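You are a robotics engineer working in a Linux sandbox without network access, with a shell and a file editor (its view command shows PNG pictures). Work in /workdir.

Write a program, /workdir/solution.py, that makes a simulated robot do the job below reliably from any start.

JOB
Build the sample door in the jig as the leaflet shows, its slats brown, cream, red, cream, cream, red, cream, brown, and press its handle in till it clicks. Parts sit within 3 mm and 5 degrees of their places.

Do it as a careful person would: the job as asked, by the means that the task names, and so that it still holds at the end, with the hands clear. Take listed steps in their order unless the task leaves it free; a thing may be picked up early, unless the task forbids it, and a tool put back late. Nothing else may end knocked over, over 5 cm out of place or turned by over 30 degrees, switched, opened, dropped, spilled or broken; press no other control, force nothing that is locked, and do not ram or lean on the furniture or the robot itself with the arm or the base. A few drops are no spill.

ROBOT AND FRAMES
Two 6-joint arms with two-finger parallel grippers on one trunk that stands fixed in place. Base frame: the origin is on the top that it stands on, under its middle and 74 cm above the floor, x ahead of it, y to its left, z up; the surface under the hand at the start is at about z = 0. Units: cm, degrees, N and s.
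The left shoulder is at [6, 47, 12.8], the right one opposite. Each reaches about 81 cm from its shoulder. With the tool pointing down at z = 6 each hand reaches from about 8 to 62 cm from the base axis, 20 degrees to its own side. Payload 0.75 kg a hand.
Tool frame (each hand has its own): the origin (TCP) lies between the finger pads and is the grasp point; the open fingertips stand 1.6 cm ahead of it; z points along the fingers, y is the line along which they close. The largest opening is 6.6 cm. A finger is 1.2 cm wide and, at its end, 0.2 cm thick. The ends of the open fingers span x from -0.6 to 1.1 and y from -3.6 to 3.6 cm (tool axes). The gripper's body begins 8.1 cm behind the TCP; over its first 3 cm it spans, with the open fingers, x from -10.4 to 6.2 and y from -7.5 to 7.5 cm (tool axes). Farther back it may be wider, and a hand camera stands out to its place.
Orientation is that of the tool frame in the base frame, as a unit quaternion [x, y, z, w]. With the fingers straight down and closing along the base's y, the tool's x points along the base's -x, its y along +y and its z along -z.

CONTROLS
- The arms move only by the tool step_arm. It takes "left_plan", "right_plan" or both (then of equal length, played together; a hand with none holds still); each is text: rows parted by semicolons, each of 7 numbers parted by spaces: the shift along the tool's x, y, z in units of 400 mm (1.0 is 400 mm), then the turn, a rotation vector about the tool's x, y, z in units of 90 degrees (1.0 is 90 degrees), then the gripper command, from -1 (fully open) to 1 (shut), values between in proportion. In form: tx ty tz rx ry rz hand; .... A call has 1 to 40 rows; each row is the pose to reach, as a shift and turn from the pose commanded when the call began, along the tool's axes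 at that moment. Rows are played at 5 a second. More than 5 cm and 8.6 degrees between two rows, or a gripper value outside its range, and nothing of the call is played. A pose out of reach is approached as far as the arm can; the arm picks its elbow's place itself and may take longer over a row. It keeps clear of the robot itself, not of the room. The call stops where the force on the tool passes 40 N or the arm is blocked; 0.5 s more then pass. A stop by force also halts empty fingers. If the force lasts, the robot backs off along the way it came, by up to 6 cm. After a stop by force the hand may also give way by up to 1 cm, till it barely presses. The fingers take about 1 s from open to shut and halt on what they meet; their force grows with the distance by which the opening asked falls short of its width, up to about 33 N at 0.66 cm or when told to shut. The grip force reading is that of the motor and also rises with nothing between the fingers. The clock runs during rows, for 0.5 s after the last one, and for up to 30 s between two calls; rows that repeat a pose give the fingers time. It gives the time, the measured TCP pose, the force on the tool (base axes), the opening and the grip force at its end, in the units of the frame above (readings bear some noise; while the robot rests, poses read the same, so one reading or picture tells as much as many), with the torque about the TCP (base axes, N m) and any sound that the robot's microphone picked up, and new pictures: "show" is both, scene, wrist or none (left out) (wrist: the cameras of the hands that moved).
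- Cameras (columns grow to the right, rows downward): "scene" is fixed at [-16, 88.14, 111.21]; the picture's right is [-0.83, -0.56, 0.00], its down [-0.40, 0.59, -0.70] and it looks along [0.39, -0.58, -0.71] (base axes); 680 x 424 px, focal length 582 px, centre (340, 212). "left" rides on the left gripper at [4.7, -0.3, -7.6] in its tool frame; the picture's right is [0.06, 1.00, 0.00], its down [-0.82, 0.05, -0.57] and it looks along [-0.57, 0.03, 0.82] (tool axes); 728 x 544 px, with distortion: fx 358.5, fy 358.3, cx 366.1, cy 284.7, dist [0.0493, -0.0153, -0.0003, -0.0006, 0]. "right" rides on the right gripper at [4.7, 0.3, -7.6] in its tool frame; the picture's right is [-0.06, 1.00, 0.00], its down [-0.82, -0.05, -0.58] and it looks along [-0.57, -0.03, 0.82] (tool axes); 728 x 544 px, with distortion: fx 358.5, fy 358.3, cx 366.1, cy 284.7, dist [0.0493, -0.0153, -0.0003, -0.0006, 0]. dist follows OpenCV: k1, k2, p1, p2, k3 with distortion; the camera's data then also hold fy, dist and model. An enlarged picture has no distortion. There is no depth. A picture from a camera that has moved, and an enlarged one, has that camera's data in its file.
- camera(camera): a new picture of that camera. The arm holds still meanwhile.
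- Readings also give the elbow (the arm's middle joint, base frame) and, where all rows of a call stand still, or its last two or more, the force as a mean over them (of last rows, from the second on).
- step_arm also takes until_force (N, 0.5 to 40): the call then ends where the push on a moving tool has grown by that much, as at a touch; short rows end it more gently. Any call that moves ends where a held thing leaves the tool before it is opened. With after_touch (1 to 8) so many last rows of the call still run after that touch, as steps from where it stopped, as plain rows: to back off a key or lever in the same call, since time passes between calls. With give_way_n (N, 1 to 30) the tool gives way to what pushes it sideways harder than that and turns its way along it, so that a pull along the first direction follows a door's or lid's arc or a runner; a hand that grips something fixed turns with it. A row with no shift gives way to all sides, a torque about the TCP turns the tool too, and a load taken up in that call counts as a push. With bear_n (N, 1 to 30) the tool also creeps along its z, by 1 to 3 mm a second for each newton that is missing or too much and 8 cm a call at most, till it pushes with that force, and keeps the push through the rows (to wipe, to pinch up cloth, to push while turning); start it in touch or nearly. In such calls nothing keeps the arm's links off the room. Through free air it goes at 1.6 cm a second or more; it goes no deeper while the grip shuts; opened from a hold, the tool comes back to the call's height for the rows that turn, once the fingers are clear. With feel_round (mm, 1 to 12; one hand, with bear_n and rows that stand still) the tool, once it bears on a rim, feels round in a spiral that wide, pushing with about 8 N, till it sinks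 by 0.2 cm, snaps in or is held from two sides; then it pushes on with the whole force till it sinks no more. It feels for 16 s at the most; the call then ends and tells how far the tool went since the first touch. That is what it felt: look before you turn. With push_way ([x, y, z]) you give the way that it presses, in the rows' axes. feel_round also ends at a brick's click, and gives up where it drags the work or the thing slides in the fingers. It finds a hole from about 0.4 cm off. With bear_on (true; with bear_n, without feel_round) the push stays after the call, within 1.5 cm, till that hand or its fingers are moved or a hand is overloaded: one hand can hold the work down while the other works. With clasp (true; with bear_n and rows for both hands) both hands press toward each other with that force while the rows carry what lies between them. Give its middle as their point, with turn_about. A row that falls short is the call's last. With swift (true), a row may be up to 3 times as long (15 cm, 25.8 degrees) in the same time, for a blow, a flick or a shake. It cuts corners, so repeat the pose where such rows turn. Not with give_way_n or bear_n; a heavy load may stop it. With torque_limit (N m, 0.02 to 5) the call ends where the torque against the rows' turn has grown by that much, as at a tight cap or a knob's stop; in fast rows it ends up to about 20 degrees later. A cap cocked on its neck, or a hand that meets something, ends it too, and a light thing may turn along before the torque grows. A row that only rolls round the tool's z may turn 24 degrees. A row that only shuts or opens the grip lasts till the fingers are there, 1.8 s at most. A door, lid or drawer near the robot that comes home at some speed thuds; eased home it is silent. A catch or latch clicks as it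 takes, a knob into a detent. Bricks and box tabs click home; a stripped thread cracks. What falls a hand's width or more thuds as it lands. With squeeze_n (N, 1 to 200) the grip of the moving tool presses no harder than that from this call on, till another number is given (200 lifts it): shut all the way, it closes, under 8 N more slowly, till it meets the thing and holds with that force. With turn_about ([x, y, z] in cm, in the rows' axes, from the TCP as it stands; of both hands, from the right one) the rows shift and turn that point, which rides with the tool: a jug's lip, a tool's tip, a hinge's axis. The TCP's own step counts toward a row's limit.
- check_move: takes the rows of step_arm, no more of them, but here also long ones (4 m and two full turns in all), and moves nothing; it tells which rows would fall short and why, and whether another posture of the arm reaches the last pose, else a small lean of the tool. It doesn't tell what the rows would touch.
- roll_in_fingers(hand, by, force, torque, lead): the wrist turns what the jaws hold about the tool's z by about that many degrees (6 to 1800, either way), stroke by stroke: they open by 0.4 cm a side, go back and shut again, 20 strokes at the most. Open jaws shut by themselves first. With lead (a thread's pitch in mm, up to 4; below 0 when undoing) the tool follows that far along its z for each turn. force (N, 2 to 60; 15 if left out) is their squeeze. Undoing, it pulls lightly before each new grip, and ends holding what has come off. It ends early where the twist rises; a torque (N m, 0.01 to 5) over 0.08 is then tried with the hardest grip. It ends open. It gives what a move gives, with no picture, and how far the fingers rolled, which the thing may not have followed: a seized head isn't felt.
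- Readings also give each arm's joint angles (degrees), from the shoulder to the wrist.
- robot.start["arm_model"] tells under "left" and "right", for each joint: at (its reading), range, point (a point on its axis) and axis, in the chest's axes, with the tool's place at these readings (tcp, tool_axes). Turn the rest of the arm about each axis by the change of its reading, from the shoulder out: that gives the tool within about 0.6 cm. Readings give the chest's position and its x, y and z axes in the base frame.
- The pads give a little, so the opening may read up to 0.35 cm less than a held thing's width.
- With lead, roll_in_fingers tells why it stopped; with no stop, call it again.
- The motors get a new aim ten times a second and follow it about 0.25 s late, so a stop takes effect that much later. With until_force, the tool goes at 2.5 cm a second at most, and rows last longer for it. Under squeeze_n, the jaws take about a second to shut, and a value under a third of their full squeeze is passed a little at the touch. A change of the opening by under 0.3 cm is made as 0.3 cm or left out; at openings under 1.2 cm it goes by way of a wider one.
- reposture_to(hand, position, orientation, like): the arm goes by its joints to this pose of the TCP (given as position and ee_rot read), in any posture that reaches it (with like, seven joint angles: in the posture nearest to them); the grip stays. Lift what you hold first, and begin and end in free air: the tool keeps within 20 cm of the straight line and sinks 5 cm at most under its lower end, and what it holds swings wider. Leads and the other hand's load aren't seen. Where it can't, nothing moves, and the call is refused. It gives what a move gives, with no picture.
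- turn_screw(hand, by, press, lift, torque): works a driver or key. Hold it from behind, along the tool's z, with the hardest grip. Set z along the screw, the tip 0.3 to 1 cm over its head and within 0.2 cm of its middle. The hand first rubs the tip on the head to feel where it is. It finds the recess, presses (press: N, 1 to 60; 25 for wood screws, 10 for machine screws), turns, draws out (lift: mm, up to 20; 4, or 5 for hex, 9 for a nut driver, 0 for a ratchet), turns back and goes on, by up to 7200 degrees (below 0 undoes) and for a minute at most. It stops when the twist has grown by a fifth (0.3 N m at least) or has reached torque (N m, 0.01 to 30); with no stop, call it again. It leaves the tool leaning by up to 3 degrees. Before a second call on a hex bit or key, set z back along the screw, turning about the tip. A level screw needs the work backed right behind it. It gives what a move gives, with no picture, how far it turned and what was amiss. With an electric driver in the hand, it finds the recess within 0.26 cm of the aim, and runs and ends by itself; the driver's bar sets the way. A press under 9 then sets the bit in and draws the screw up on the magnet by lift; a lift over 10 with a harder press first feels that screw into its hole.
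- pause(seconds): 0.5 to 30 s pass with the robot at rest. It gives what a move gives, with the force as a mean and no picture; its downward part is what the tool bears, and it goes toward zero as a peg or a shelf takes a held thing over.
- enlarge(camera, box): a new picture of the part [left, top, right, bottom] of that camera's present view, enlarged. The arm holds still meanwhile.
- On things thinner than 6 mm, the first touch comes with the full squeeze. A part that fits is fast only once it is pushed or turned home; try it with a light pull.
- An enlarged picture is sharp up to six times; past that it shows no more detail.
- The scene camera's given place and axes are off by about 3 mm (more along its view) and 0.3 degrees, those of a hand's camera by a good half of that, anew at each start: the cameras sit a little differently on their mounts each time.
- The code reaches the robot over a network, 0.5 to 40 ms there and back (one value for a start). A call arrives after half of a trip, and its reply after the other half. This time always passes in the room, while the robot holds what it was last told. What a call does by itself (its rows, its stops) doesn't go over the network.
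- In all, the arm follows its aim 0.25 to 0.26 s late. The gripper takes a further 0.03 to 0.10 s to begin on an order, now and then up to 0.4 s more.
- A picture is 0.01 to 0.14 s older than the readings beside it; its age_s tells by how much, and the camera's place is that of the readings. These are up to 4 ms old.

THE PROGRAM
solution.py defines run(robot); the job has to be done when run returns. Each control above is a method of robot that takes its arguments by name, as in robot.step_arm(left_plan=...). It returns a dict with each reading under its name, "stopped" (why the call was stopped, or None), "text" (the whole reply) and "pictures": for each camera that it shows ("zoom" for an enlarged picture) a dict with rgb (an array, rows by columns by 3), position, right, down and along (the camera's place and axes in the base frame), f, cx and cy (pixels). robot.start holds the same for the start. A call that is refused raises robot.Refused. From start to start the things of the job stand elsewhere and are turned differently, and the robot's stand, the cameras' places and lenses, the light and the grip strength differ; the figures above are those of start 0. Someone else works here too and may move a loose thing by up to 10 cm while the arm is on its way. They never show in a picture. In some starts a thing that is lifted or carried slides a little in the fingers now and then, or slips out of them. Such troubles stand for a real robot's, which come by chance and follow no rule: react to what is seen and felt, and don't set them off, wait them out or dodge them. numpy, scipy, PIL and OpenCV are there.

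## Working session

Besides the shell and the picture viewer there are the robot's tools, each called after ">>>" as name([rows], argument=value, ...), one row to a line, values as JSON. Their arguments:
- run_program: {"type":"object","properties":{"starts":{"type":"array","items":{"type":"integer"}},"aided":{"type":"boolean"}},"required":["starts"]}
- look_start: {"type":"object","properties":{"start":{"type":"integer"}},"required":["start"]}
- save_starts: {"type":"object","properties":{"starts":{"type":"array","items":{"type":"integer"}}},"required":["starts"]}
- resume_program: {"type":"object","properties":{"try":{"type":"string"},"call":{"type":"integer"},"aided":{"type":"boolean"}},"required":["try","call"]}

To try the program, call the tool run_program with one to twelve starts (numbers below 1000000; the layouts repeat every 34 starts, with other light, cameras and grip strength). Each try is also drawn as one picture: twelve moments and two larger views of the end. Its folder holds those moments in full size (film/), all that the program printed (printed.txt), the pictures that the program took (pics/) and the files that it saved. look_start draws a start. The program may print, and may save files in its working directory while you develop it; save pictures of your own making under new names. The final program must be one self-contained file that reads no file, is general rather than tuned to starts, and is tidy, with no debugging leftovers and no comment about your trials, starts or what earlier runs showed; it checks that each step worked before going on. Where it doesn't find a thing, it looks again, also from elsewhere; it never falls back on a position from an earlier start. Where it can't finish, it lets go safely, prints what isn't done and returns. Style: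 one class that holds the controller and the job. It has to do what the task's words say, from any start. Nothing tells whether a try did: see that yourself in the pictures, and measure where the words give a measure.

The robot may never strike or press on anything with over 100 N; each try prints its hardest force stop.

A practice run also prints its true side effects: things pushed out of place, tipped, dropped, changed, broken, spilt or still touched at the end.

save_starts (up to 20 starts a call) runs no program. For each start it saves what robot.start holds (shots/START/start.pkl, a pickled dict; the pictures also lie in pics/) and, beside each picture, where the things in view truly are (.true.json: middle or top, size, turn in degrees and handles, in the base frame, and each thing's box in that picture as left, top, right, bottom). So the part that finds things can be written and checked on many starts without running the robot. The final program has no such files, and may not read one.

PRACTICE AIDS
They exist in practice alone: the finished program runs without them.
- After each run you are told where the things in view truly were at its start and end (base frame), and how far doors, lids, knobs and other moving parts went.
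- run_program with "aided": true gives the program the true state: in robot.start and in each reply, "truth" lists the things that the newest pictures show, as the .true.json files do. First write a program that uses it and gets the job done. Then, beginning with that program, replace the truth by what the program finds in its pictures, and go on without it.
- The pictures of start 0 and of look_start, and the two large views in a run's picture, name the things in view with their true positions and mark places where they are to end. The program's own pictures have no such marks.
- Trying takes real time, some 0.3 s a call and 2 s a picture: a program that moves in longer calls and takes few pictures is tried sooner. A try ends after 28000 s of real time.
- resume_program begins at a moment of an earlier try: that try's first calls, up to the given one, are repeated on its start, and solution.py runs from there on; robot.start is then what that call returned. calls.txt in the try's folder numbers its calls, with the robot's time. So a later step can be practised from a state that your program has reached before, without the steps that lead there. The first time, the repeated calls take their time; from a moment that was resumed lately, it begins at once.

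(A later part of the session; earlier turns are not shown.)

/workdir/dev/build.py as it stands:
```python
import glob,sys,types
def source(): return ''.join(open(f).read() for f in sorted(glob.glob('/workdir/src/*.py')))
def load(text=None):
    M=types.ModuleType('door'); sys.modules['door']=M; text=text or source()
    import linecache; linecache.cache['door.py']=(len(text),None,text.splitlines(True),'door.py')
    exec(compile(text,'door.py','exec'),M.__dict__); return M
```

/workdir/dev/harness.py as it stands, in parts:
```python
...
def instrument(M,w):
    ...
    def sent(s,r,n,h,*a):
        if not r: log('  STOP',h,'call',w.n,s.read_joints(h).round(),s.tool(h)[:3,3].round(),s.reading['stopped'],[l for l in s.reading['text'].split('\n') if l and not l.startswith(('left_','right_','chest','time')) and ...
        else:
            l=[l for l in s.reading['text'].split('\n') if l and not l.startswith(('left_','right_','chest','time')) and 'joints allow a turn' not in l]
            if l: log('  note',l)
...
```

```bash
cd /workdir && cat src/g_seat.py
```

```text
    # ------------------------------------------------------------ seating a part

    def place_for(self, step):
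        kind = STEPS[step][0]
        if kind == "stile":
            return self.jig.pose @ turn("z", 180 * step) @ shift(POCKET_MIDDLE, 0, POCKET_FLOOR + 12) @ turn("y", -90)
        below = DECK + sum(2 * SHAPES[kind].half[2] for kind, _ in STEPS[2:step])
        return self.jig.pose @ shift(0, 0, below + (HANDLE_RISE if kind == "handle" else SHAPES[kind].half[2]))

    def door_axes(self, position):
        return frame(position, self.jig.pose[:3, :3].T)

    def door_play(self):
        """Puts the stiles and the upper bars in their places for a fit; gives them, the jig and the play they have."""
        parts, freedoms = self.built[:2] + self.built[2:][-2:], []
        for part in parts:
            part.pose = part.place
            if part.kind == "stile":
                about, play = (*part.place[:2, 3], POCKET_FLOOR), [0.03, 0.04, 0.05, 0.4, 0.4, 1]
            else:
                about, play = part.place[:3, 3], [0.04, 0.12, 0.03, 1, 0.1, 0.5]
            freedoms.append(freedom([part], self.door_axes(about), play))
        return [self.jig, *parts], freedoms

    def mouth(self, part, place):
        """The frame in the middle of the opening that takes a part, as it was last seen."""
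        if part.kind == "stile":
            return frame((*place[:2, 3], POCKET_TOP), [-place[:3, 2], np.cross(place[:3, 2], [0, 0, 1]), [0, 0, 1]])
        if part.kind == "handle":
            middle, along = carry(self.built[-1].pose, [(0, 0, 1.5)])[0], self.built[-1].pose[:3, 0]
        else:
            ends = [carry(stile.pose, [(12 * np.sign(stile.pose[2, 0]), 0, 1.2)])[0] for stile in self.built[:2]]
            middle, along = np.mean(ends, 0), ends[0] - ends[1]
        along = unit(along * (1, 1, 0)) * np.sign(along @ self.jig.pose[:3, 0])
        return frame(middle, [along, np.cross([0, 0, 1], along), [0, 0, 1]])

    def watch(self, part, seating, points):
        """Brings the held part over its place, and the other hand to where its camera sees these points."""
        hand, watcher = seating.hand, OTHER[seating.hand]
        side = np.array([0, SIDE[watcher], 0])
        toward, distance = 0.7 * side + (0, 0, 0.75), 26
        if part.kind == "stile":
            toward, distance = 0.5 * seating.place[:3, 2] + 0.5 * side + (0, 0, 0.8), 24
        elif part.kind == "handle":
            toward, distance = 0.7 * side + (-0.35, 0, 0.6), 20
        avoid = [pair for joints in seating.joints[[0, len(seating.joints) // 2, -1]]
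                 for pair in self.arm_boxes(hand, joints, seating.grasp.width)]
        joints = self.viewpoint(watcher, points, toward, distance, avoid=avoid, without=self.built + [self.jig])
        if joints is None:
            raise Setback(f"there is no view of the {part.kind}'s place")
        self.arms[watcher].opening = OPEN
        self.go(watcher, joints)
        self.go(hand, self.solve(hand, seating.route[0] @ inverse(part.grasp)))
        if abs(self.joints(watcher) - joints).max() > 4:
            self.go(watcher, joints)

    def sight_at_door(self, hand, points, leeway):
        view = self.take_picture(OTHER[hand], points)
        return self.sight_held(hand, view, leeway, *self.door_play())

    def carry_through(self, hand, poses, pace=0.25):
        """Takes the held part through these poses; False if the arm was stopped."""
        return self.glide(hand, np.array(poses) @ inverse(self.arms[hand].held.grasp), pace)

    def thread(self, part, seating):
        """Works the held part into its opening and sees that it is in.

        The fits are closer than the arms can aim. So the part comes in tilted, one corner first: that corner slides
        over the rim till it drops in and is caught by the far wall, which then guides the rest.
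        """
        hand, way = seating.hand, ENTRIES.get(part.kind, ENTRIES["rail"])
        mouth = self.mouth(part, seating.place)
        upright = frame((0, 0, 0), (inverse(mouth) @ seating.place)[:3, :3].round().T)
        foot = shift(0, 0, abs(upright[2, :3]) @ -part.shape.bounds[0]) @ upright
        points = carry(mouth, way.sights)
        self.watch(part, seating, points)
        window = carry(mouth, corners(way.window))

        def poses(keys):
            along, across, up, pitch, roll = np.array(keys, float).T
            return (self.mouth(part, seating.place) @ shift(along, across, up) @ shift(*way.corner, 0) @ turn("y", pitch)
                    @ turn("x", -roll) @ shift(*-np.array(way.corner), 0) @ foot)

        for attempt in range(4):
            self.sight_at_door(hand, window, 1.0)
            hover = poses([way.keys[0]])[0]
            self.carry_through(hand, [shift(0, 0, 0.8) @ hover, hover], 0.7)
            self.settle(hand, hover @ inverse(part.grasp))
            self.sight_at_door(hand, window, 0.3)
            self.carry_through(hand, poses(np.array(way.keys[1:]) * (1, 1 + 0.25 * attempt, 1, 1, 1)))
            pose = inverse(self.mouth(part, seating.place)) @ self.sight_at_door(hand, window, 0.6)
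            ends = carry(pose @ inverse(foot), [(way.corner[0], 0, 0), (-way.corner[0], 0, 0)])
            if ends[:, 2].max() < -way.depth and abs(ends[:, 1]).max() < 0.3:
                return
            self.glide(hand, [shift(0, 0, 1.6 - way.keys[-1][2]) @ self.tool(hand)], 0.5)
        raise Setback(f"the {part.kind} doesn't go in")

    def seat(self, part, seating):
        """Threads the held part in, lets it down and lets go of it."""
        hand, arm = seating.hand, self.arms[seating.hand]
        self.thread(part, seating)
        if part.kind == "stile":
            foot = self.mouth(part, seating.place) @ shift(0, 0, POCKET_FLOOR - POCKET_TOP)
            self.carry_through(hand, [foot @ shift(out, 0, up) @ turn("y", -lean) @ inverse(foot) @ seating.place
                                      for out, up, lean in ((0.25, 3.2, 3), (0.25, 1.2, 3), (0.05, 0.6, 1), (0, 0, 0))], 0.4)
        elif part.kind != "handle":
            self.carry_through(hand, seating.route[-1:], 0.8)
        self.grip(hand, part.hold.width + (1.6 if part.kind == "stile" else 0.6))
        part.pose = part.place = seating.place
        arm.held = None
        self.built.append(part)
        tool = self.tool(hand)
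        self.glide(hand, [tool @ shift(0, 0, -3)], 0.7)
        arm.opening = OPEN if part.kind != "handle" else arm.opening
        self.glide(hand, [tool @ shift(0, 0, -8)])

    def sight_built(self, view, rises):
        """Finds the newest part of the door in a view; gives how far its two ends stand over their places, or None."""
        part, fits = self.built.pop(), []
        for rise in rises:
            bodies, freedoms = self.door_play()
            seen = Record(shape=part.shape, pose=shift(0, 0, rise) @ part.place)
            play = [0.06, 0.15, 0.5, 0.5, 0.5, 1] if part.kind == "stile" else [0.05, 0.13, 0.5, 1.5, 2, 0.6]
            free = freedom([seen], self.door_axes(seen.pose[:3, 3]), play)
            others = [other for other in self.things() if not among(other, bodies)]
            fit_edges([view], [seen, *bodies], others, [free, self.camera_freedom(view), *freedoms])
            ends = carry(seen.pose, part.shape.bounds * (1, 0, 0)) - carry(part.place, part.shape.bounds * (1, 0, 0))
            if seen.shown >= 10 and seen.found > 0.6 and ends[:, 2].min() > -0.4:
                fits.append((seen.found - 0.1 * (rise > 0), rise, seen.pose, ends[:, 2]))
        self.door_play()
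        self.built.append(part)
        if not fits:
            return None
        _, _, part.pose, heights = max(fits)
        return heights

    def press(self, part, point, travel):
        """Presses down on a point of a built part with shut fingers, till it clicks or has gone this far."""
        across, along, twist = np.array(list(itertools.product(range(-60, 61, 15), range(-60, 61, 10), range(0, 360, 90)))).T
        tools = (self.door_axes(point) @ turn("x", across) @ turn("y", along) @ turn("x", 180) @ turn("z", twist)
                 @ shift(-0.6, 0, -1.6))
        heights, options = shift(0, 0, np.array([3.5, 1, -travel, -travel - 2.5]))[:, None], []
        for hand in HANDS:
            joints = self.solve(hand, heights @ tools)
            room = slack(joints).min(0)
            cost = abs(across) / 12 + abs(along) / 25 + 40 / np.maximum(room, 1) + (twist % 180 == 0)
            chosen = np.nonzero((room > 6) & (abs(np.diff(joints, axis=0)).max((0, 2)) < 15))[0]
            gaps = self.gap_meter(hand, self.room([part]), 0)
            options += itertools.islice(((cost[k], hand, k, joints[0, k]) for k in chosen[np.argsort(cost[chosen])]
                                         if gaps(joints[:3, k]).min() > 0.5), 1)
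        if not options:
            raise Setback(f"no hand gets at the {part.kind} to press it")
        _, hand, k, joints = min(options)
        self.arms[hand].opening = 0
        self.go(hand, joints)
        self.grip(hand, 0)
        self.glide(hand, [shift(0, 0, 0.8) @ tools[k]], 0.8)
        self.settle(hand, shift(0, 0, 0.8) @ tools[k])
        resting, clicked = self.reading[hand + "_force"][2], False
        for down in np.arange(0, travel + 4.5, 0.35):
            went = self.glide(hand, [shift(0, 0, -down) @ tools[k]], 0.2)
            clicked = "click" in self.reading["text"]
            push, sunk = abs(self.reading[hand + "_force"][2] - resting), tools[k, 2, 3] - self.tool(hand)[2, 3]
            self.trace("press", down, push, sunk, self.reading[hand + "_force"], clicked)
            if clicked or not went or push > (34 if part.kind == "handle" else 12):
                break
        self.glide(hand, [shift(0, 0, 3.5) @ tools[k]], 0.8)
        return clicked

    def confirm(self, hand):
        """Sees that the newest part sits in its place, and presses it down where it stands high."""
        part = self.built[-1]
        view, clicked = self.take_picture(hand), part.kind != "handle"
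        heights = self.sight_built(view, [0])
        for attempt in range(6):
            if heights is not None and heights.max() < 0.22 and clicked:
                part.pose = part.place
                return
            if heights is not None and (attempt or not clicked):
                top = part.pose[:3, 3] + (0, 0, abs(part.place[2, :3]) @ part.shape.half)
                if part.kind not in ("stile", "handle"):
                    top += part.pose[:3, 0] * np.clip(10 * (heights[1] - heights[0]), -4, 4)
                clicked |= self.press(part, top, heights.max()) or attempt >= 2
            points = carry(part.pose, corners(part.shape.bounds + [[-1], [1]]))
            view = self.look_from(hand, points, (-1, 0.5 * SIDE[hand], 0.6), 26, without=self.built + [self.jig])
            rises = np.arange(0, 1 if part.kind == "handle" else DOOR_TOP + 2.5 - part.place[2, 3], 1.2)
            heights = view and self.sight_built(view, rises)
            hand = hand if heights is not None else OTHER[hand]
            if heights is None and attempt >= 2:
                self.forget(self.built.pop(), part.place[:3, 3], 14)
                raise Setback(f"the {part.kind} isn't in the door")
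        raise Stuck(f"the {part.kind} doesn't go home")

    # ------------------------------------------------------------ the job

    def advance(self):
        """Does the next thing that the next part needs: picking it up, handing it over or seating it."""
        step, hand = len(self.built), self.holder()
        place = self.place_for(step)
        if hand is None:
            self.take(*STEPS[step], place)
            return
        part = self.arms[hand].held
        seatings = self.good_seatings(hand, part, place, [self.true_grasp(part)])
        if seatings:
            self.seat(part, seatings[0])
            self.confirm(hand)
            return
        onward = self.good_seatings(OTHER[hand], part, place, self.grasps(part), 40)
        plan = self.plan_handover(hand, part, self.true_grasp(part), onward)
        if plan:
            self.hand_over(hand, *plan)
        else:
            self.put_down(hand)

    def withdraw(self, hand):
        """Backs a hand out of a tight spot by the straight line that leaves it the most room."""
        arm, tool = self.arms[hand], self.tool(hand)
        gaps = self.gap_meter(hand, self.room() + self.other_arm(hand), held=arm.held)
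        if gaps(self.joints(hand))[0] > 2:
            return
        up, back, options = np.array([0, 0, 1.0]), -tool[:3, 2], []
        for way in [up] if arm.held else [back, unit(back + up)]:
            for far in (2, 4, 6):
                joints = self.solve(hand, shift(*np.outer(way, np.linspace(0.5, far, 8))) @ tool)
                if slack(joints).min() > 0:
                    options.append((np.minimum(gaps(joints), 2.5).sum() + (way is back), shift(*way * far) @ tool))
        if options:
            if arm.adrift:
                self.anchor(hand)
            self.glide(hand, [max(options, key=lambda option: option[0])[1]], 0.8)

    def recover(self):
        """After a setback: notes a part that has left the hand, and gets both hands into free air."""
        hand = self.holder()
        if hand:
            self.grip(hand, 0)
            part = self.arms[hand].held
            if self.width(hand) < part.hold.width - 0.45:
                self.arms[hand].held = None
                self.forget(part, self.tool(hand)[:3, 3], 14)
        for hand in sorted(HANDS, key=lambda hand: self.arms[hand].held is not None):
            self.withdraw(hand)

    def finish(self):
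        """Lays down what is still held and takes both hands away from the door."""
        for hand in HANDS:
            with suppress(Setback):
                self.withdraw(hand)
                if self.arms[hand].held:
                    self.put_down(hand)
            with suppress(Setback):
                self.go(hand, PARKED[hand])

    def build(self):
        setbacks = Counter()
        try:
            self.survey()
            while len(self.built) < len(STEPS):
                try:
                    self.advance()
                except Setback as trouble:
                    print(f"Part {len(self.built) + 1}: {trouble}.")
                    setbacks[len(self.built)] += 1
                    if setbacks[len(self.built)] > 8:
                        raise
                    with suppress(Setback):
                        self.recover()
            print("The door is built and its handle has clicked in.")
        except (Setback, Stuck) as trouble:
            left = ", ".join(f"{stuff} {kind}" for kind, stuff in STEPS[len(self.built):])
            print(f"Not done: {trouble}. Still to be built in: {left or 'nothing'}.")
        self.finish()

    def trace(self, *args):
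        pass


def run(robot):
    DoorBuilder(robot).build()
```

>>> run_program(starts=[3,23])

```text
start 3: the program ran to its end; ended at 485 s after 258 calls; force stops 0; side effects: none; picture: runs/016_start3/film.png
truly, at the start (base frame, cm): grooved oak stile middle [47.3, -41.6, 1.0], turned -87.0 degrees; grooved oak stile middle [43.5, -51.4, 1.0], turned -79.0 degrees; plain oak rail middle [24.8, -9.4, 1.5], turned -95.0 degrees; walnut slat middle [42.7, 21.9, 0.8], turned -85.0 degrees; maple slat middle [24.2, 26.0, 0.8], turned -90.0 degrees; cherry slat middle [54.6, -16.4, 0.8], turned -124.0 degrees; maple slat middle [33.6, 24.9, 0.8], turned -96.0 degrees; plain oak rail middle [22.8, -37.9, 1.5], turned 18.0 degrees; maple slat middle [49.1, 16.1, 0.8], turned -81.0 degrees; cherry slat middle [12.3, 8.7, 0.8], turned -106.0 degrees; maple slat middle [19.4, 16.3, 0.8], turned -97.0 degrees; walnut slat middle [32.8, 8.5, 0.8], turned -5.0 degrees; slotted oak rail middle [11.0, -14.7, 1.5], turned -73.0 degrees; brass carrying handle middle [12.6, -27.3, 0.7], turned -7.0 degrees; leaflet middle [62.6, 25.5, 13.3], turned -90.0 degrees
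truly, at the end (base frame, cm): grooved oak stile middle [36.0, -19.1, 12.8], turned -90.0 degrees; grooved oak stile middle [36.0, -0.8, 12.8], turned 90.0 degrees; plain oak rail middle [24.8, -9.4, 1.5], turned -95.0 degrees; walnut slat middle [42.7, 21.9, 0.8], turned -85.0 degrees; maple slat middle [24.2, 26.0, 0.8], turned -90.0 degrees; cherry slat middle [54.6, -16.4, 0.8], turned -124.0 degrees; maple slat middle [33.6, 24.9, 0.8], turned -96.0 degrees; plain oak rail middle [36.0, -10.0, 6.7], turned -90.0 degrees; maple slat middle [49.1, 16.1, 0.8], turned -81.0 degrees; cherry slat middle [12.3, 8.7, 0.8], turned -106.0 degrees; maple slat middle [19.4, 16.3, 0.8], turned -97.0 degrees; walnut slat middle [32.8, 8.5, 0.8], turned -5.0 degrees; slotted oak rail middle [11.0, -14.7, 1.5], turned -73.0 degrees; brass carrying handle middle [12.6, -27.3, 0.7], turned -7.0 degrees
Part 2: there is no view of the stile's place.
Part 2: there is no view of the stile's place.
Part 2: there is no view of the stile's place.
Part 2: there is no view of the stile's place.
Part 2: there is no view of the stile's place.
Part 2: there is no view of the stile's place.
Part 3: the rail isn't made out in the right hand.
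Part 3: the rail isn't made out in the right hand.
Part 3: the rail isn't made out in the right hand.
Part 3: the rail isn't made out in the right hand.
Part 3: the rail isn't made out in the right hand.
Part 4: no hand gets at the rail to press it.
Part 4: there is no grasp for the brown slat.
Part 4: there is no grasp for the brown slat.
Part 4: there is no grasp for the brown slat.
Part 4: there is no grasp for the brown slat.
Part 4: there is no grasp for the brown slat.
Part 4: there is no grasp for the brown slat.
Part 4: there is no grasp for the brown slat.
Part 4: there is no grasp for the brown slat.
Not done: there is no grasp for the brown slat. Still to be built in: brown slat, cream slat, red slat, cream slat, oak rail, cream slat, red slat, cream slat, brown slat, oak slotted rail, brass handle.

start 23: the program ran to its end; ended at 1197 s after 818 calls; force stops 1, the hardest at 40 N; side effects: none; picture: runs/016_start23/film.png
truly, at the start (base frame, cm): grooved oak stile middle [37.1, -19.1, 1.0], turned -104.0 degrees; grooved oak stile middle [45.4, -28.9, 1.0], turned -90.0 degrees; plain oak rail middle [23.7, 12.9, 1.5], turned -116.0 degrees; walnut slat middle [43.1, 39.8, 0.8], turned -88.0 degrees; maple slat middle [13.9, 29.8, 0.8], turned -109.0 degrees; cherry slat middle [47.9, 38.6, 0.8], turned -80.0 degrees; maple slat middle [39.3, 37.4, 0.8], turned -93.0 degrees; plain oak rail middle [14.2, -29.6, 1.5], turned -175.0 degrees; maple slat middle [50.8, 20.3, 0.8], turned -86.0 degrees; cherry slat middle [25.8, 35.1, 0.8], turned -62.0 degrees; maple slat middle [33.4, 51.4, 0.8], turned 88.0 degrees; walnut slat middle [32.4, 16.4, 0.8], turned -95.0 degrees; slotted oak rail middle [53.3, -36.6,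 1.5], turned 178.0 degrees; brass carrying handle middle [54.8, 1.0, 0.7], turned 84.0 degrees; leaflet middle [67.4, 43.0, 13.3], turned -90.0 degrees
truly, at the end (base frame, cm): grooved oak stile middle [41.1, 0.8, 12.8], turned -90.0 degrees; grooved oak stile middle [41.0, 19.1, 12.8], turned 91.0 degrees; plain oak rail middle [41.0, 10.0, 4.5], turned -90.0 degrees; walnut slat middle [41.0, 9.9, 6.8], turned -90.0 degrees; maple slat middle [41.1, 9.8, 16.2], turned 90.0 degrees; cherry slat middle [41.0, 9.9, 10.0], turned -90.0 degrees; maple slat middle [41.0, 9.9, 8.4], turned -90.0 degrees; plain oak rail middle [41.1, 9.9, 13.9], turned -90.0 degrees; maple slat middle [41.1, 9.8, 19.3], turned -90.0 degrees; cherry slat middle [41.1, 9.8, 17.7], turned 90.0 degrees; maple slat middle [41.0, 9.9, 11.6], turned 90.0 degrees; walnut slat middle [41.1, 9.8, 20.9], turned 90.0 degrees; slotted oak rail middle [41.1, 9.9, 23.2], turned 91.0 degrees; brass carrying handle middle [41.1, 9.9, 25.9], turned 91.0 degrees; leaflet middle [67.4, 43.0, 13.3], turned -90.0 degrees
Part 1: the left hand doesn't get to the stile.
Part 2: there is no view of the stile's place.
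Part 5: the right hand doesn't get to the slat.
Part 6: the slat isn't where it was.
Part 7: no free way for the right arm.
Part 8: the left hand doesn't get to the rail.
Part 9: the right hand doesn't get to the slat.
Part 9: the slat has slid too far to be handed over like this.
The door is built and its handle has clicked in.
```

View /workdir/runs/016_start23/film.png

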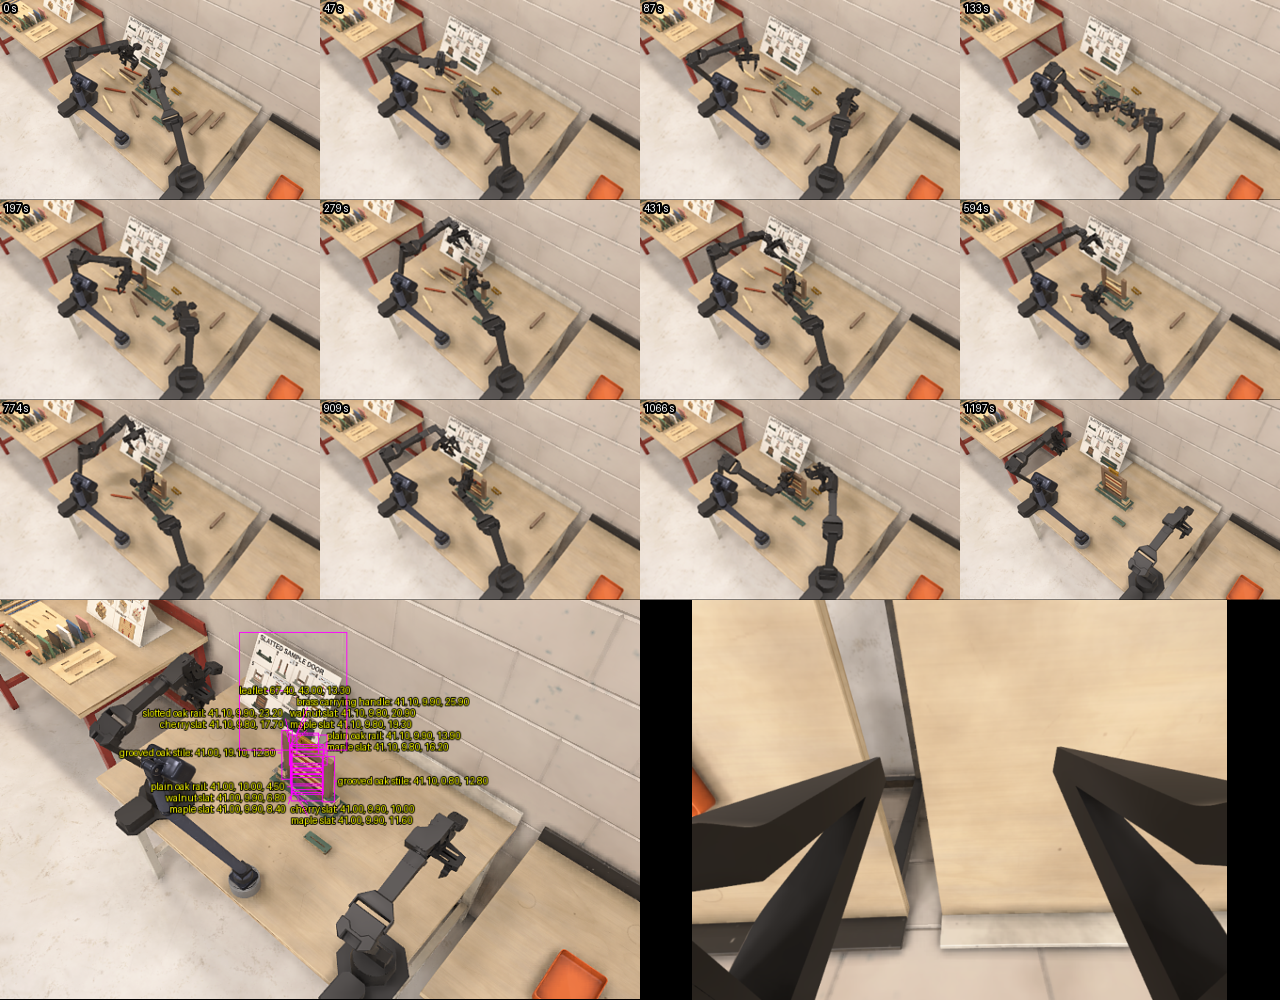

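```bash
cd /workdir && grep -v "^  fit\|^  settle\|^  grip" runs/016_start23/dev.txt | cut -c1-260 | head -220
```

```text
SURVEY 77.3 [41.14  9.96] offset [0.24 0.02] worst 0.6 minrank 0.89 FLIP stile ['leaflet', 'stand']
STEP 0 None call 44 t 77.3
inspect ['stile'] call 44 t 77.3 real 60
STEP 0 None call 46 t 81.8
pick ['stile'] call 46 t 81.8 real 63
STEP 0 right call 56 t 96.3
hand_over ['right'] call 56 t 96.3 real 72
PRINT Part 1: the left hand doesn't get to the stile.
recover [] call 71 t 120.8 real 96
STEP 0 right call 74 t 124.4
hand_over ['right'] call 74 t 124.4 real 100
STEP 0 left call 90 t 138.2
watch ['stile'] call 90 t 138.2 real 116
confirm ['left'] call 107 t 171.0 real 147
  heights [-0. -0.]
STEP 1 None call 108 t 171.0
inspect ['stile'] call 113 t 183.4 real 156
STEP 1 None call 115 t 186.7
pick ['stile'] call 115 t 186.7 real 158
STEP 1 right call 128 t 201.9
watch ['stile'] call 128 t 201.9 real 168
PRINT Part 2: there is no view of the stile's place.
recover [] call 128 t 201.9 real 168
STEP 1 right call 130 t 203.4
watch ['stile'] call 130 t 203.4 real 169
confirm ['right'] call 144 t 227.9 real 192
  heights [0.02 0.02]
STEP 2 None call 145 t 227.9
pick ['rail'] call 145 t 227.9 real 193
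STEP 2 left call 155 t 244.9
hand_over ['left'] call 155 t 244.9 real 204
STEP 2 right call 172 t 272.2
watch ['rail'] call 172 t 272.2 real 229
confirm ['right'] call 186 t 297.0 real 253
  heights [-0.   -0.13]
STEP 3 None call 187 t 297.0
pick ['slat'] call 187 t 297.0 real 254
STEP 3 left call 195 t 307.7
hand_over ['left'] call 195 t 307.7 real 261
STEP 3 right call 212 t 330.7
watch ['slat'] call 212 t 330.7 real 282
  STOP right call 227 [  72.   43.  101. -137.   65. -112.] [36.  5.  8.] stopped in row 4 (right hand): the force on the tool passed its limit at 40 N (the readings are from after the stop); the commanded pose is now the measured one ['stops so far: 1, the ha
confirm ['right'] call 227 t 358.5 real 310
  heights [-0.18 -0.12]
STEP 4 None call 228 t 358.5
pick ['slat'] call 228 t 358.5 real 310
  note ['stops so far: 1, the hardest at 40 N']
  note ['stops so far: 1, the hardest at 40 N']
  note ['stops so far: 1, the hardest at 40 N']
  note ['stops so far: 1, the hardest at 40 N']
  note ['stops so far: 1, the hardest at 40 N']
  note ['stops so far: 1, the hardest at 40 N']
  note ['stops so far: 1, the hardest at 40 N']
  note ['stops so far: 1, the hardest at 40 N']
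  note ['stops so far: 1, the hardest at 40 N']
  note ['stops so far: 1, the hardest at 40 N']
STEP 4 left call 240 t 372.7
hand_over ['left'] call 240 t 372.7 real 320
  note ['stops so far: 1, the hardest at 40 N']
  note ['stops so far: 1, the hardest at 40 N']
  note ['stops so far: 1, the hardest at 40 N']
  note ['stops so far: 1, the hardest at 40 N']
  note ['stops so far: 1, the hardest at 40 N']
  note ['stops so far: 1, the hardest at 40 N']
  note ['stops so far: 1, the hardest at 40 N']
  note ['stops so far: 1, the hardest at 40 N']
  note ['stops so far: 1, the hardest at 40 N']
PRINT Part 5: the right hand doesn't get to the slat.
recover [] call 256 t 395.2 real 340
  note ['stops so far: 1, the hardest at 40 N']
  note ['stops so far: 1, the hardest at 40 N']
  note ['stops so far: 1, the hardest at 40 N']
STEP 4 left call 259 t 398.8
hand_over ['left'] call 259 t 398.8 real 343
  note ['stops so far: 1, the hardest at 40 N']
  note ['stops so far: 1, the hardest at 40 N']
  note ['stops so far: 1, the hardest at 40 N']
  note ['stops so far: 1, the hardest at 40 N']
  note ['stops so far: 1, the hardest at 40 N']
  note ['stops so far: 1, the hardest at 40 N']
  note ['stops so far: 1, the hardest at 40 N']
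  note ['stops so far: 1, the hardest at 40 N']
  note ['stops so far: 1, the hardest at 40 N']
  note ['stops so far: 1, the hardest at 40 N']
  note ['stops so far: 1, the hardest at 40 N']
  note ['stops so far: 1, the hardest at 40 N']
  note ['stops so far: 1, the hardest at 40 N']
STEP 4 right call 276 t 416.7
watch ['slat'] call 276 t 416.7 real 359
  note ['stops so far: 1, the hardest at 40 N']
  note ['stops so far: 1, the hardest at 40 N']
  note ['stops so far: 1, the hardest at 40 N']
  note ['stops so far: 1, the hardest at 40 N']
  note ['stops so far: 1, the hardest at 40 N']
  note ['stops so far: 1, the hardest at 40 N']
  note ['stops so far: 1, the hardest at 40 N']
  note ['stops so far: 1, the hardest at 40 N']
  note ['stops so far: 1, the hardest at 40 N']
  note ['stops so far: 1, the hardest at 40 N']
  note ['stops so far: 1, the hardest at 40 N']
  note ['stops so far: 1, the hardest at 40 N']
confirm ['right'] call 294 t 445.1 real 386
  heights [-0.17 -0.2 ]
STEP 5 None call 295 t 445.1
inspect ['slat'] call 295 t 445.1 real 386
  note ['stops so far: 1, the hardest at 40 N']
STEP 5 None call 297 t 450.7
pick ['slat'] call 297 t 450.7 real 390
  note ['stops so far: 1, the hardest at 40 N']
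  note ['stops so far: 1, the hardest at 40 N']
  note ['stops so far: 1, the hardest at 40 N']
  note ['stops so far: 1, the hardest at 40 N']
PRINT Part 6: the slat isn't where it was.
recover [] call 303 t 458.4 real 395
  note ['stops so far: 1, the hardest at 40 N']
STEP 5 None call 304 t 460.7
pick ['slat'] call 304 t 460.7 real 397
  note ['stops so far: 1, the hardest at 40 N']
  note ['stops so far: 1, the hardest at 40 N']
  note ['stops so far: 1, the hardest at 40 N']
  note ['stops so far: 1, the hardest at 40 N']
  note ['stops so far: 1, the hardest at 40 N']
  note ['stops so far: 1, the hardest at 40 N']
  note ['stops so far: 1, the hardest at 40 N']
  note ['stops so far: 1, the hardest at 40 N']
STEP 5 left call 315 t 475.9
hand_over ['left'] call 315 t 475.9 real 407
  note ['stops so far: 1, the hardest at 40 N']
  note ['stops so far: 1, the hardest at 40 N']
  note ['stops so far: 1, the hardest at 40 N']
  note ['stops so far: 1, the hardest at 40 N']
  note ['stops so far: 1, the hardest at 40 N']
  note ['stops so far: 1, the hardest at 40 N']
  note ['stops so far: 1, the hardest at 40 N']
  note ['stops so far: 1, the hardest at 40 N']
  note ['stops so far: 1, the hardest at 40 N']
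  note ['stops so far: 1, the hardest at 40 N']
  note ['stops so far: 1, the hardest at 40 N']
  note ['stops so far: 1, the hardest at 40 N']
  note ['stops so far: 1, the hardest at 40 N']
  note ['stops so far: 1, the hardest at 40 N']
STEP 5 right call 333 t 503.4
watch ['slat'] call 333 t 503.4 real 431
  note ['stops so far: 1, the hardest at 40 N']
  note ['stops so far: 1, the hardest at 40 N']
  note ['stops so far: 1, the hardest at 40 N']
  note ['stops so far: 1, the hardest at 40 N']
  note ['stops so far: 1, the hardest at 40 N']
  note ['stops so far: 1, the hardest at 40 N']
  note ['stops so far: 1, the hardest at 40 N']
  note ['stops so far: 1, the hardest at 40 N']
  note ['stops so far: 1, the hardest at 40 N']
  note ['stops so far: 1, the hardest at 40 N']
confirm ['right'] call 350 t 531.6 real 462
  heights [-0.   -0.05]
STEP 6 None call 351 t 531.6
pick ['slat'] call 351 t 531.6 real 463
  note ['stops so far: 1, the hardest at 40 N']
  note ['stops so far: 1, the hardest at 40 N']
  note ['stops so far: 1, the hardest at 40 N']
  note ['stops so far: 1, the hardest at 40 N']
  note ['stops so far: 1, the hardest at 40 N']
  note ['stops so far: 1, the hardest at 40 N']
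  note ['stops so far: 1, the hardest at 40 N']
  note ['stops so far: 1, the hardest at 40 N']
STEP 6 left call 361 t 544.0
hand_over ['left'] call 361 t 544.0 real 472
  note ['stops so far: 1, the hardest at 40 N']
PRINT Part 7: no free way for the right arm.
recover [] call 362 t 548.9 real 476
  note ['stops so far: 1, the hardest at 40 N']
  note ['stops so far: 1, the hardest at 40 N']
  note ['stops so far: 1, the hardest at 40 N']
STEP 6 left call 365 t 552.9
hand_over ['left'] call 365 t 552.9 real 479
  note ['stops so far: 1, the hardest at 40 N']
  note ['stops so far: 1, the hardest at 40 N']
  note ['stops so far: 1, the hardest at 40 N']
  note ['stops so far: 1, the hardest at 40 N']
  note ['stops so far: 1, the hardest at 40 N']
  note ['stops so far: 1, the hardest at 40 N']
  note ['stops so far: 1, the hardest at 40 N']
  note ['stops so far: 1, the hardest at 40 N']
  note ['stops so far: 1, the hardest at 40 N']
  note ['stops so far: 1, the hardest at 40 N']
STEP 6 right call 379 t 568.5
watch ['slat'] call 379 t 568.5 real 493
  note ['stops so far: 1, the hardest at 40 N']
  note ['stops so far: 1, the hardest at 40 N']
  note ['stops so far: 1, the hardest at 40 N']
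  note ['stops so far: 1, the hardest at 40 N']
  note ['stops so far: 1, the hardest at 40 N']
  note ['stops so far: 1, the hardest at 40 N']
  note ['stops so far: 1, the hardest at 40 N']
  note ['stops so far: 1, the hardest at 40 N']
  note ['stops so far: 1, the hardest at 40 N']
confirm ['right'] call 394 t 591.5 real 519
  heights None
  note ['stops so far: 1, the hardest at 40 N']
  heights [-0.15 -0.06]
STEP 7 None call 397 t 594.4
inspect ['rail'] call 397 t 594.4 real 522
  note ['stops so far: 1, the hardest at 40 N']
STEP 7 None call 399 t 600.6
pick ['rail'] call 399 t 600.6 real 526
  note ['stops so far: 1, the hardest at 40 N']
  note ['stops so far: 1, the hardest at 40 N']
  note ['stops so far: 1, the hardest at 40 N']
  note ['stops so far: 1, the hardest at 40 N']
  note ['stops so far: 1, the hardest at 40 N']
  note ['stops so far: 1, the hardest at 40 N']
  note ['stops so far: 1, the hardest at 40 N']
  note ['stops so far: 1, the hardest at 40 N']
STEP 7 right call 409 t 614.5
hand_over ['right'] call 409 t 614.5 real 536
  note ['stops so far: 1, the hardest at 40 N']
  note ['stops so far: 1, the hardest at 40 N']
  note ['stops so far: 1, the hardest at 40 N']
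  note ['stops so far: 1, the hardest at 40 N']
  note ['stops so far: 1, the hardest at 40 N']
```

```bash
cd /workdir && sed -i "s/not l.startswith(('left_','right_','chest','time'))/not l.startswith(('left_','right_','chest','time','stops so far'))/g" dev/harness.py && cat > dev/lg.sh <<'EOF'
#!/bin/bash
# lg.sh run [from call] [to call] : compact log
grep -v "^  fit\|^  settle\|^  grip\|stops so far: [0-9]*, the hardest at [0-9]* N'\]$" /workdir/runs/$1/dev.txt | cut -c1-230 | sed -e 's/ real [0-9]*//' | awk '/^STEP/{printf "\n%s |",$0;next}{gsub(/ t [0-9.]+/,"");printf " %s;",$0}'; echo
EOF
chmod +x dev/lg.sh; dev/lg.sh 016_start23 | tail -n 32
```

```text
STEP 5 left call 315 t 475.9 | hand_over ['left'] call 315;
STEP 5 right call 333 t 503.4 | watch ['slat'] call 333; confirm ['right'] call 350;   heights [-0.   -0.05];
STEP 6 None call 351 t 531.6 | pick ['slat'] call 351;
STEP 6 left call 361 t 544.0 | hand_over ['left'] call 361; PRINT Part 7: no free way for the right arm.; recover [] call 362;
STEP 6 left call 365 t 552.9 | hand_over ['left'] call 365;
STEP 6 right call 379 t 568.5 | watch ['slat'] call 379; confirm ['right'] call 394;   heights None;   heights [-0.15 -0.06];
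STEP 7 None call 397 t 594.4 | inspect ['rail'] call 397;
STEP 7 None call 399 t 600.6 | pick ['rail'] call 399;
STEP 7 right call 409 t 614.5 | hand_over ['right'] call 409; PRINT Part 8: the left hand doesn't get to the rail.; recover [] call 423;
STEP 7 right call 426 t 638.2 | hand_over ['right'] call 426;
STEP 7 left call 442 t 664.3 | watch ['rail'] call 442; confirm ['left'] call 459;   heights [ 0.15 -0.  ];
STEP 8 None call 460 t 690.1 | pick ['slat'] call 460;
STEP 8 left call 472 t 704.7 | hand_over ['left'] call 472; PRINT Part 9: the right hand doesn't get to the slat.; recover [] call 487;
STEP 8 left call 490 t 728.7 | hand_over ['left'] call 490; PRINT Part 9: the slat has slid too far to be handed over like this.; recover [] call 500;
STEP 8 left call 502 t 748.0 | hand_over ['left'] call 502;
STEP 8 right call 515 t 765.7 | watch ['slat'] call 515; confirm ['right'] call 530;   heights [-0.16 -0.16];
STEP 9 None call 531 t 789.2 | inspect ['slat'] call 531;
STEP 9 None call 533 t 794.4 | pick ['slat'] call 533;
STEP 9 left call 543 t 807.6 | hand_over ['left'] call 543;
STEP 9 right call 557 t 824.8 | watch ['slat'] call 557; confirm ['right'] call 572;   heights [-0.01 -0.09];
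STEP 10 None call 573 t 844.2 | inspect ['slat'] call 573;
STEP 10 None call 577 t 855.6 | pick ['slat'] call 577;
STEP 10 left call 590 t 875.6 | hand_over ['left'] call 590;
STEP 10 right call 606 t 900.8 | watch ['slat'] call 606; confirm ['right'] call 633;   heights [ 0.04 -0.21];
STEP 11 None call 634 t 936.4 | pick ['slat'] call 634;
STEP 11 left call 644 t 953.6 | hand_over ['left'] call 644;
STEP 11 right call 657 t 970.0 | watch ['slat'] call 657; confirm ['right'] call 672;   heights [-0.08 -0.04];
STEP 12 None call 673 t 992.5 | pick ['slotted rail'] call 673;
STEP 12 right call 682 t 1007.5 | hand_over ['right'] call 682;
STEP 12 left call 702 t 1037.2 | watch ['slotted rail'] call 702; confirm ['left'] call 719;   heights [ 0.   -0.02];
STEP 13 None call 720 t 1071.1 | pick ['handle'] call 720;
STEP 13 right call 733 t 1088.2 | watch ['handle'] call 733; confirm ['right'] call 746;   heights [0.13 0.15]; press ['handle'] call 747;   trace press 0.0 2.8 -0.05 [ 3.3 -2.2  3.6] False;   trace press 0.35 4.2 -0.04 [ 3.4 -1.5  5. ] False;   trace press 0.7 6.9 -0.02 [ 2.7 -0.8  7.7] False;   trace press 1.05 7.3 -0.03 [ 2.6 -1.7  8.1] False;   trace press 1.4 8.8 -0.01 [1.7 0.1 9.6] False;   trace press 1.75 11.3 0.03 [ 2.3 -0.8 12.1] False;   trace press 2.1 12.1 0.07 [ 1.4 -0.3 12.9] False;   trace press 2.45 14.6 0.14 [ 2.4  1.  15.4] False;   trace press 2.8 15.9 0.15 [ 2.  -0.4 16.7] False;   trace press 3.15 17.3 0.16 [ 1.4  0.2 18.1] False;   trace press 3.5 18.9 0.18 [ 1.5  0.7 19.7] False;   trace press 3.85 21.5 0.18 [ 0.9  1.8 22.3] False;   trace press 4.2 24.2 0.2 [ 1.9  0.6 25. ] False;   trace press 4.55 26.8 0.25 [ 3.1  1.  27.6] False;   heights [0.02 0.02]; press ['handle'] call 773;   trace press 0.0 3.2 -0.06 [ 4.6 -2.7  3.1] False;   trace press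 0.35 4.8 -0.05 [ 3.6 -2.6  4.7] False;   trace press 0.7 6.3 -0.03 [ 2.2 -1.7  6.2] False;   trace press 1.05 8.8 -0.02 [ 3.2 -1.1  8.7] False;   trace press 1.4 10.4 -0.02 [ 2.  -0.6 10.3] False;   trace press 1.75 11.8 -0.0 [ 1.6 -0.6 11.7] False;   trace press 2.1 12.7 0.01 [ 1.7 -0.8 12.6] False;   trace press 2.45 14.2 0.02 [ 0.6  0.5 14.1] False;   trace press 2.8 16.2 0.03 [ 1.4  0.8 16.1] False;   trace press 3.15 17.2 0.04 [ 1.7  1.3 17.1] False;   trace press 3.5 21.6 0.07 [ 1.7  1.1 21.5] False;   trace press 3.85 23.7 0.07 [ 2.5  1.3 23.6] False;   trace press 4.2 25.3 0.08 [ 0.5  2.1 25.2] False;   heights [-0.   -0.03]; press ['handle'] call 796;   trace press 0.0 1.6 -0.12 [ 3.6 -2.7  1.9] False;   trace press 0.35 4.2 -0.11 [ 3.4 -2.7  4.5] False;   trace press 0.7 5.7 -0.1 [ 2.6 -1.   6. ] False;   trace press 1.05 7.2 -0.08 [ 3.1 -0.6  7.5] False;   trace press 1.4 8.6 -0.08 [3.4 0.1 8.9] False;   trace press 1.75 9.9 -0.07 [ 2.4 -1.  10.2] False;   trace press 2.1 11.5 -0.05 [ 1.6 -0.3 11.8] False;   trace press 2.45 13.3 -0.04 [ 1.5  0.  13.6] False;   trace press 2.8 14.8 -0.02 [ 1.5  1.  15.1] False;   trace press 3.15 17.3 0.0 [ 1.2 -0.5 17.6] False;   trace press 3.5 20.2 0.01 [ 1.5  1.6 20.5] False;   trace press 3.85 21.1 0.04 [ 2.2  0.8 21.4] False;   trace press 4.2 23.3 0.05 [ 0.8  0.9 23.6] False;   heights [0.1  0.02]; PRINT The door is built and its handle has clicked in.; finish [] call 816; end 1197.0 1168;
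```

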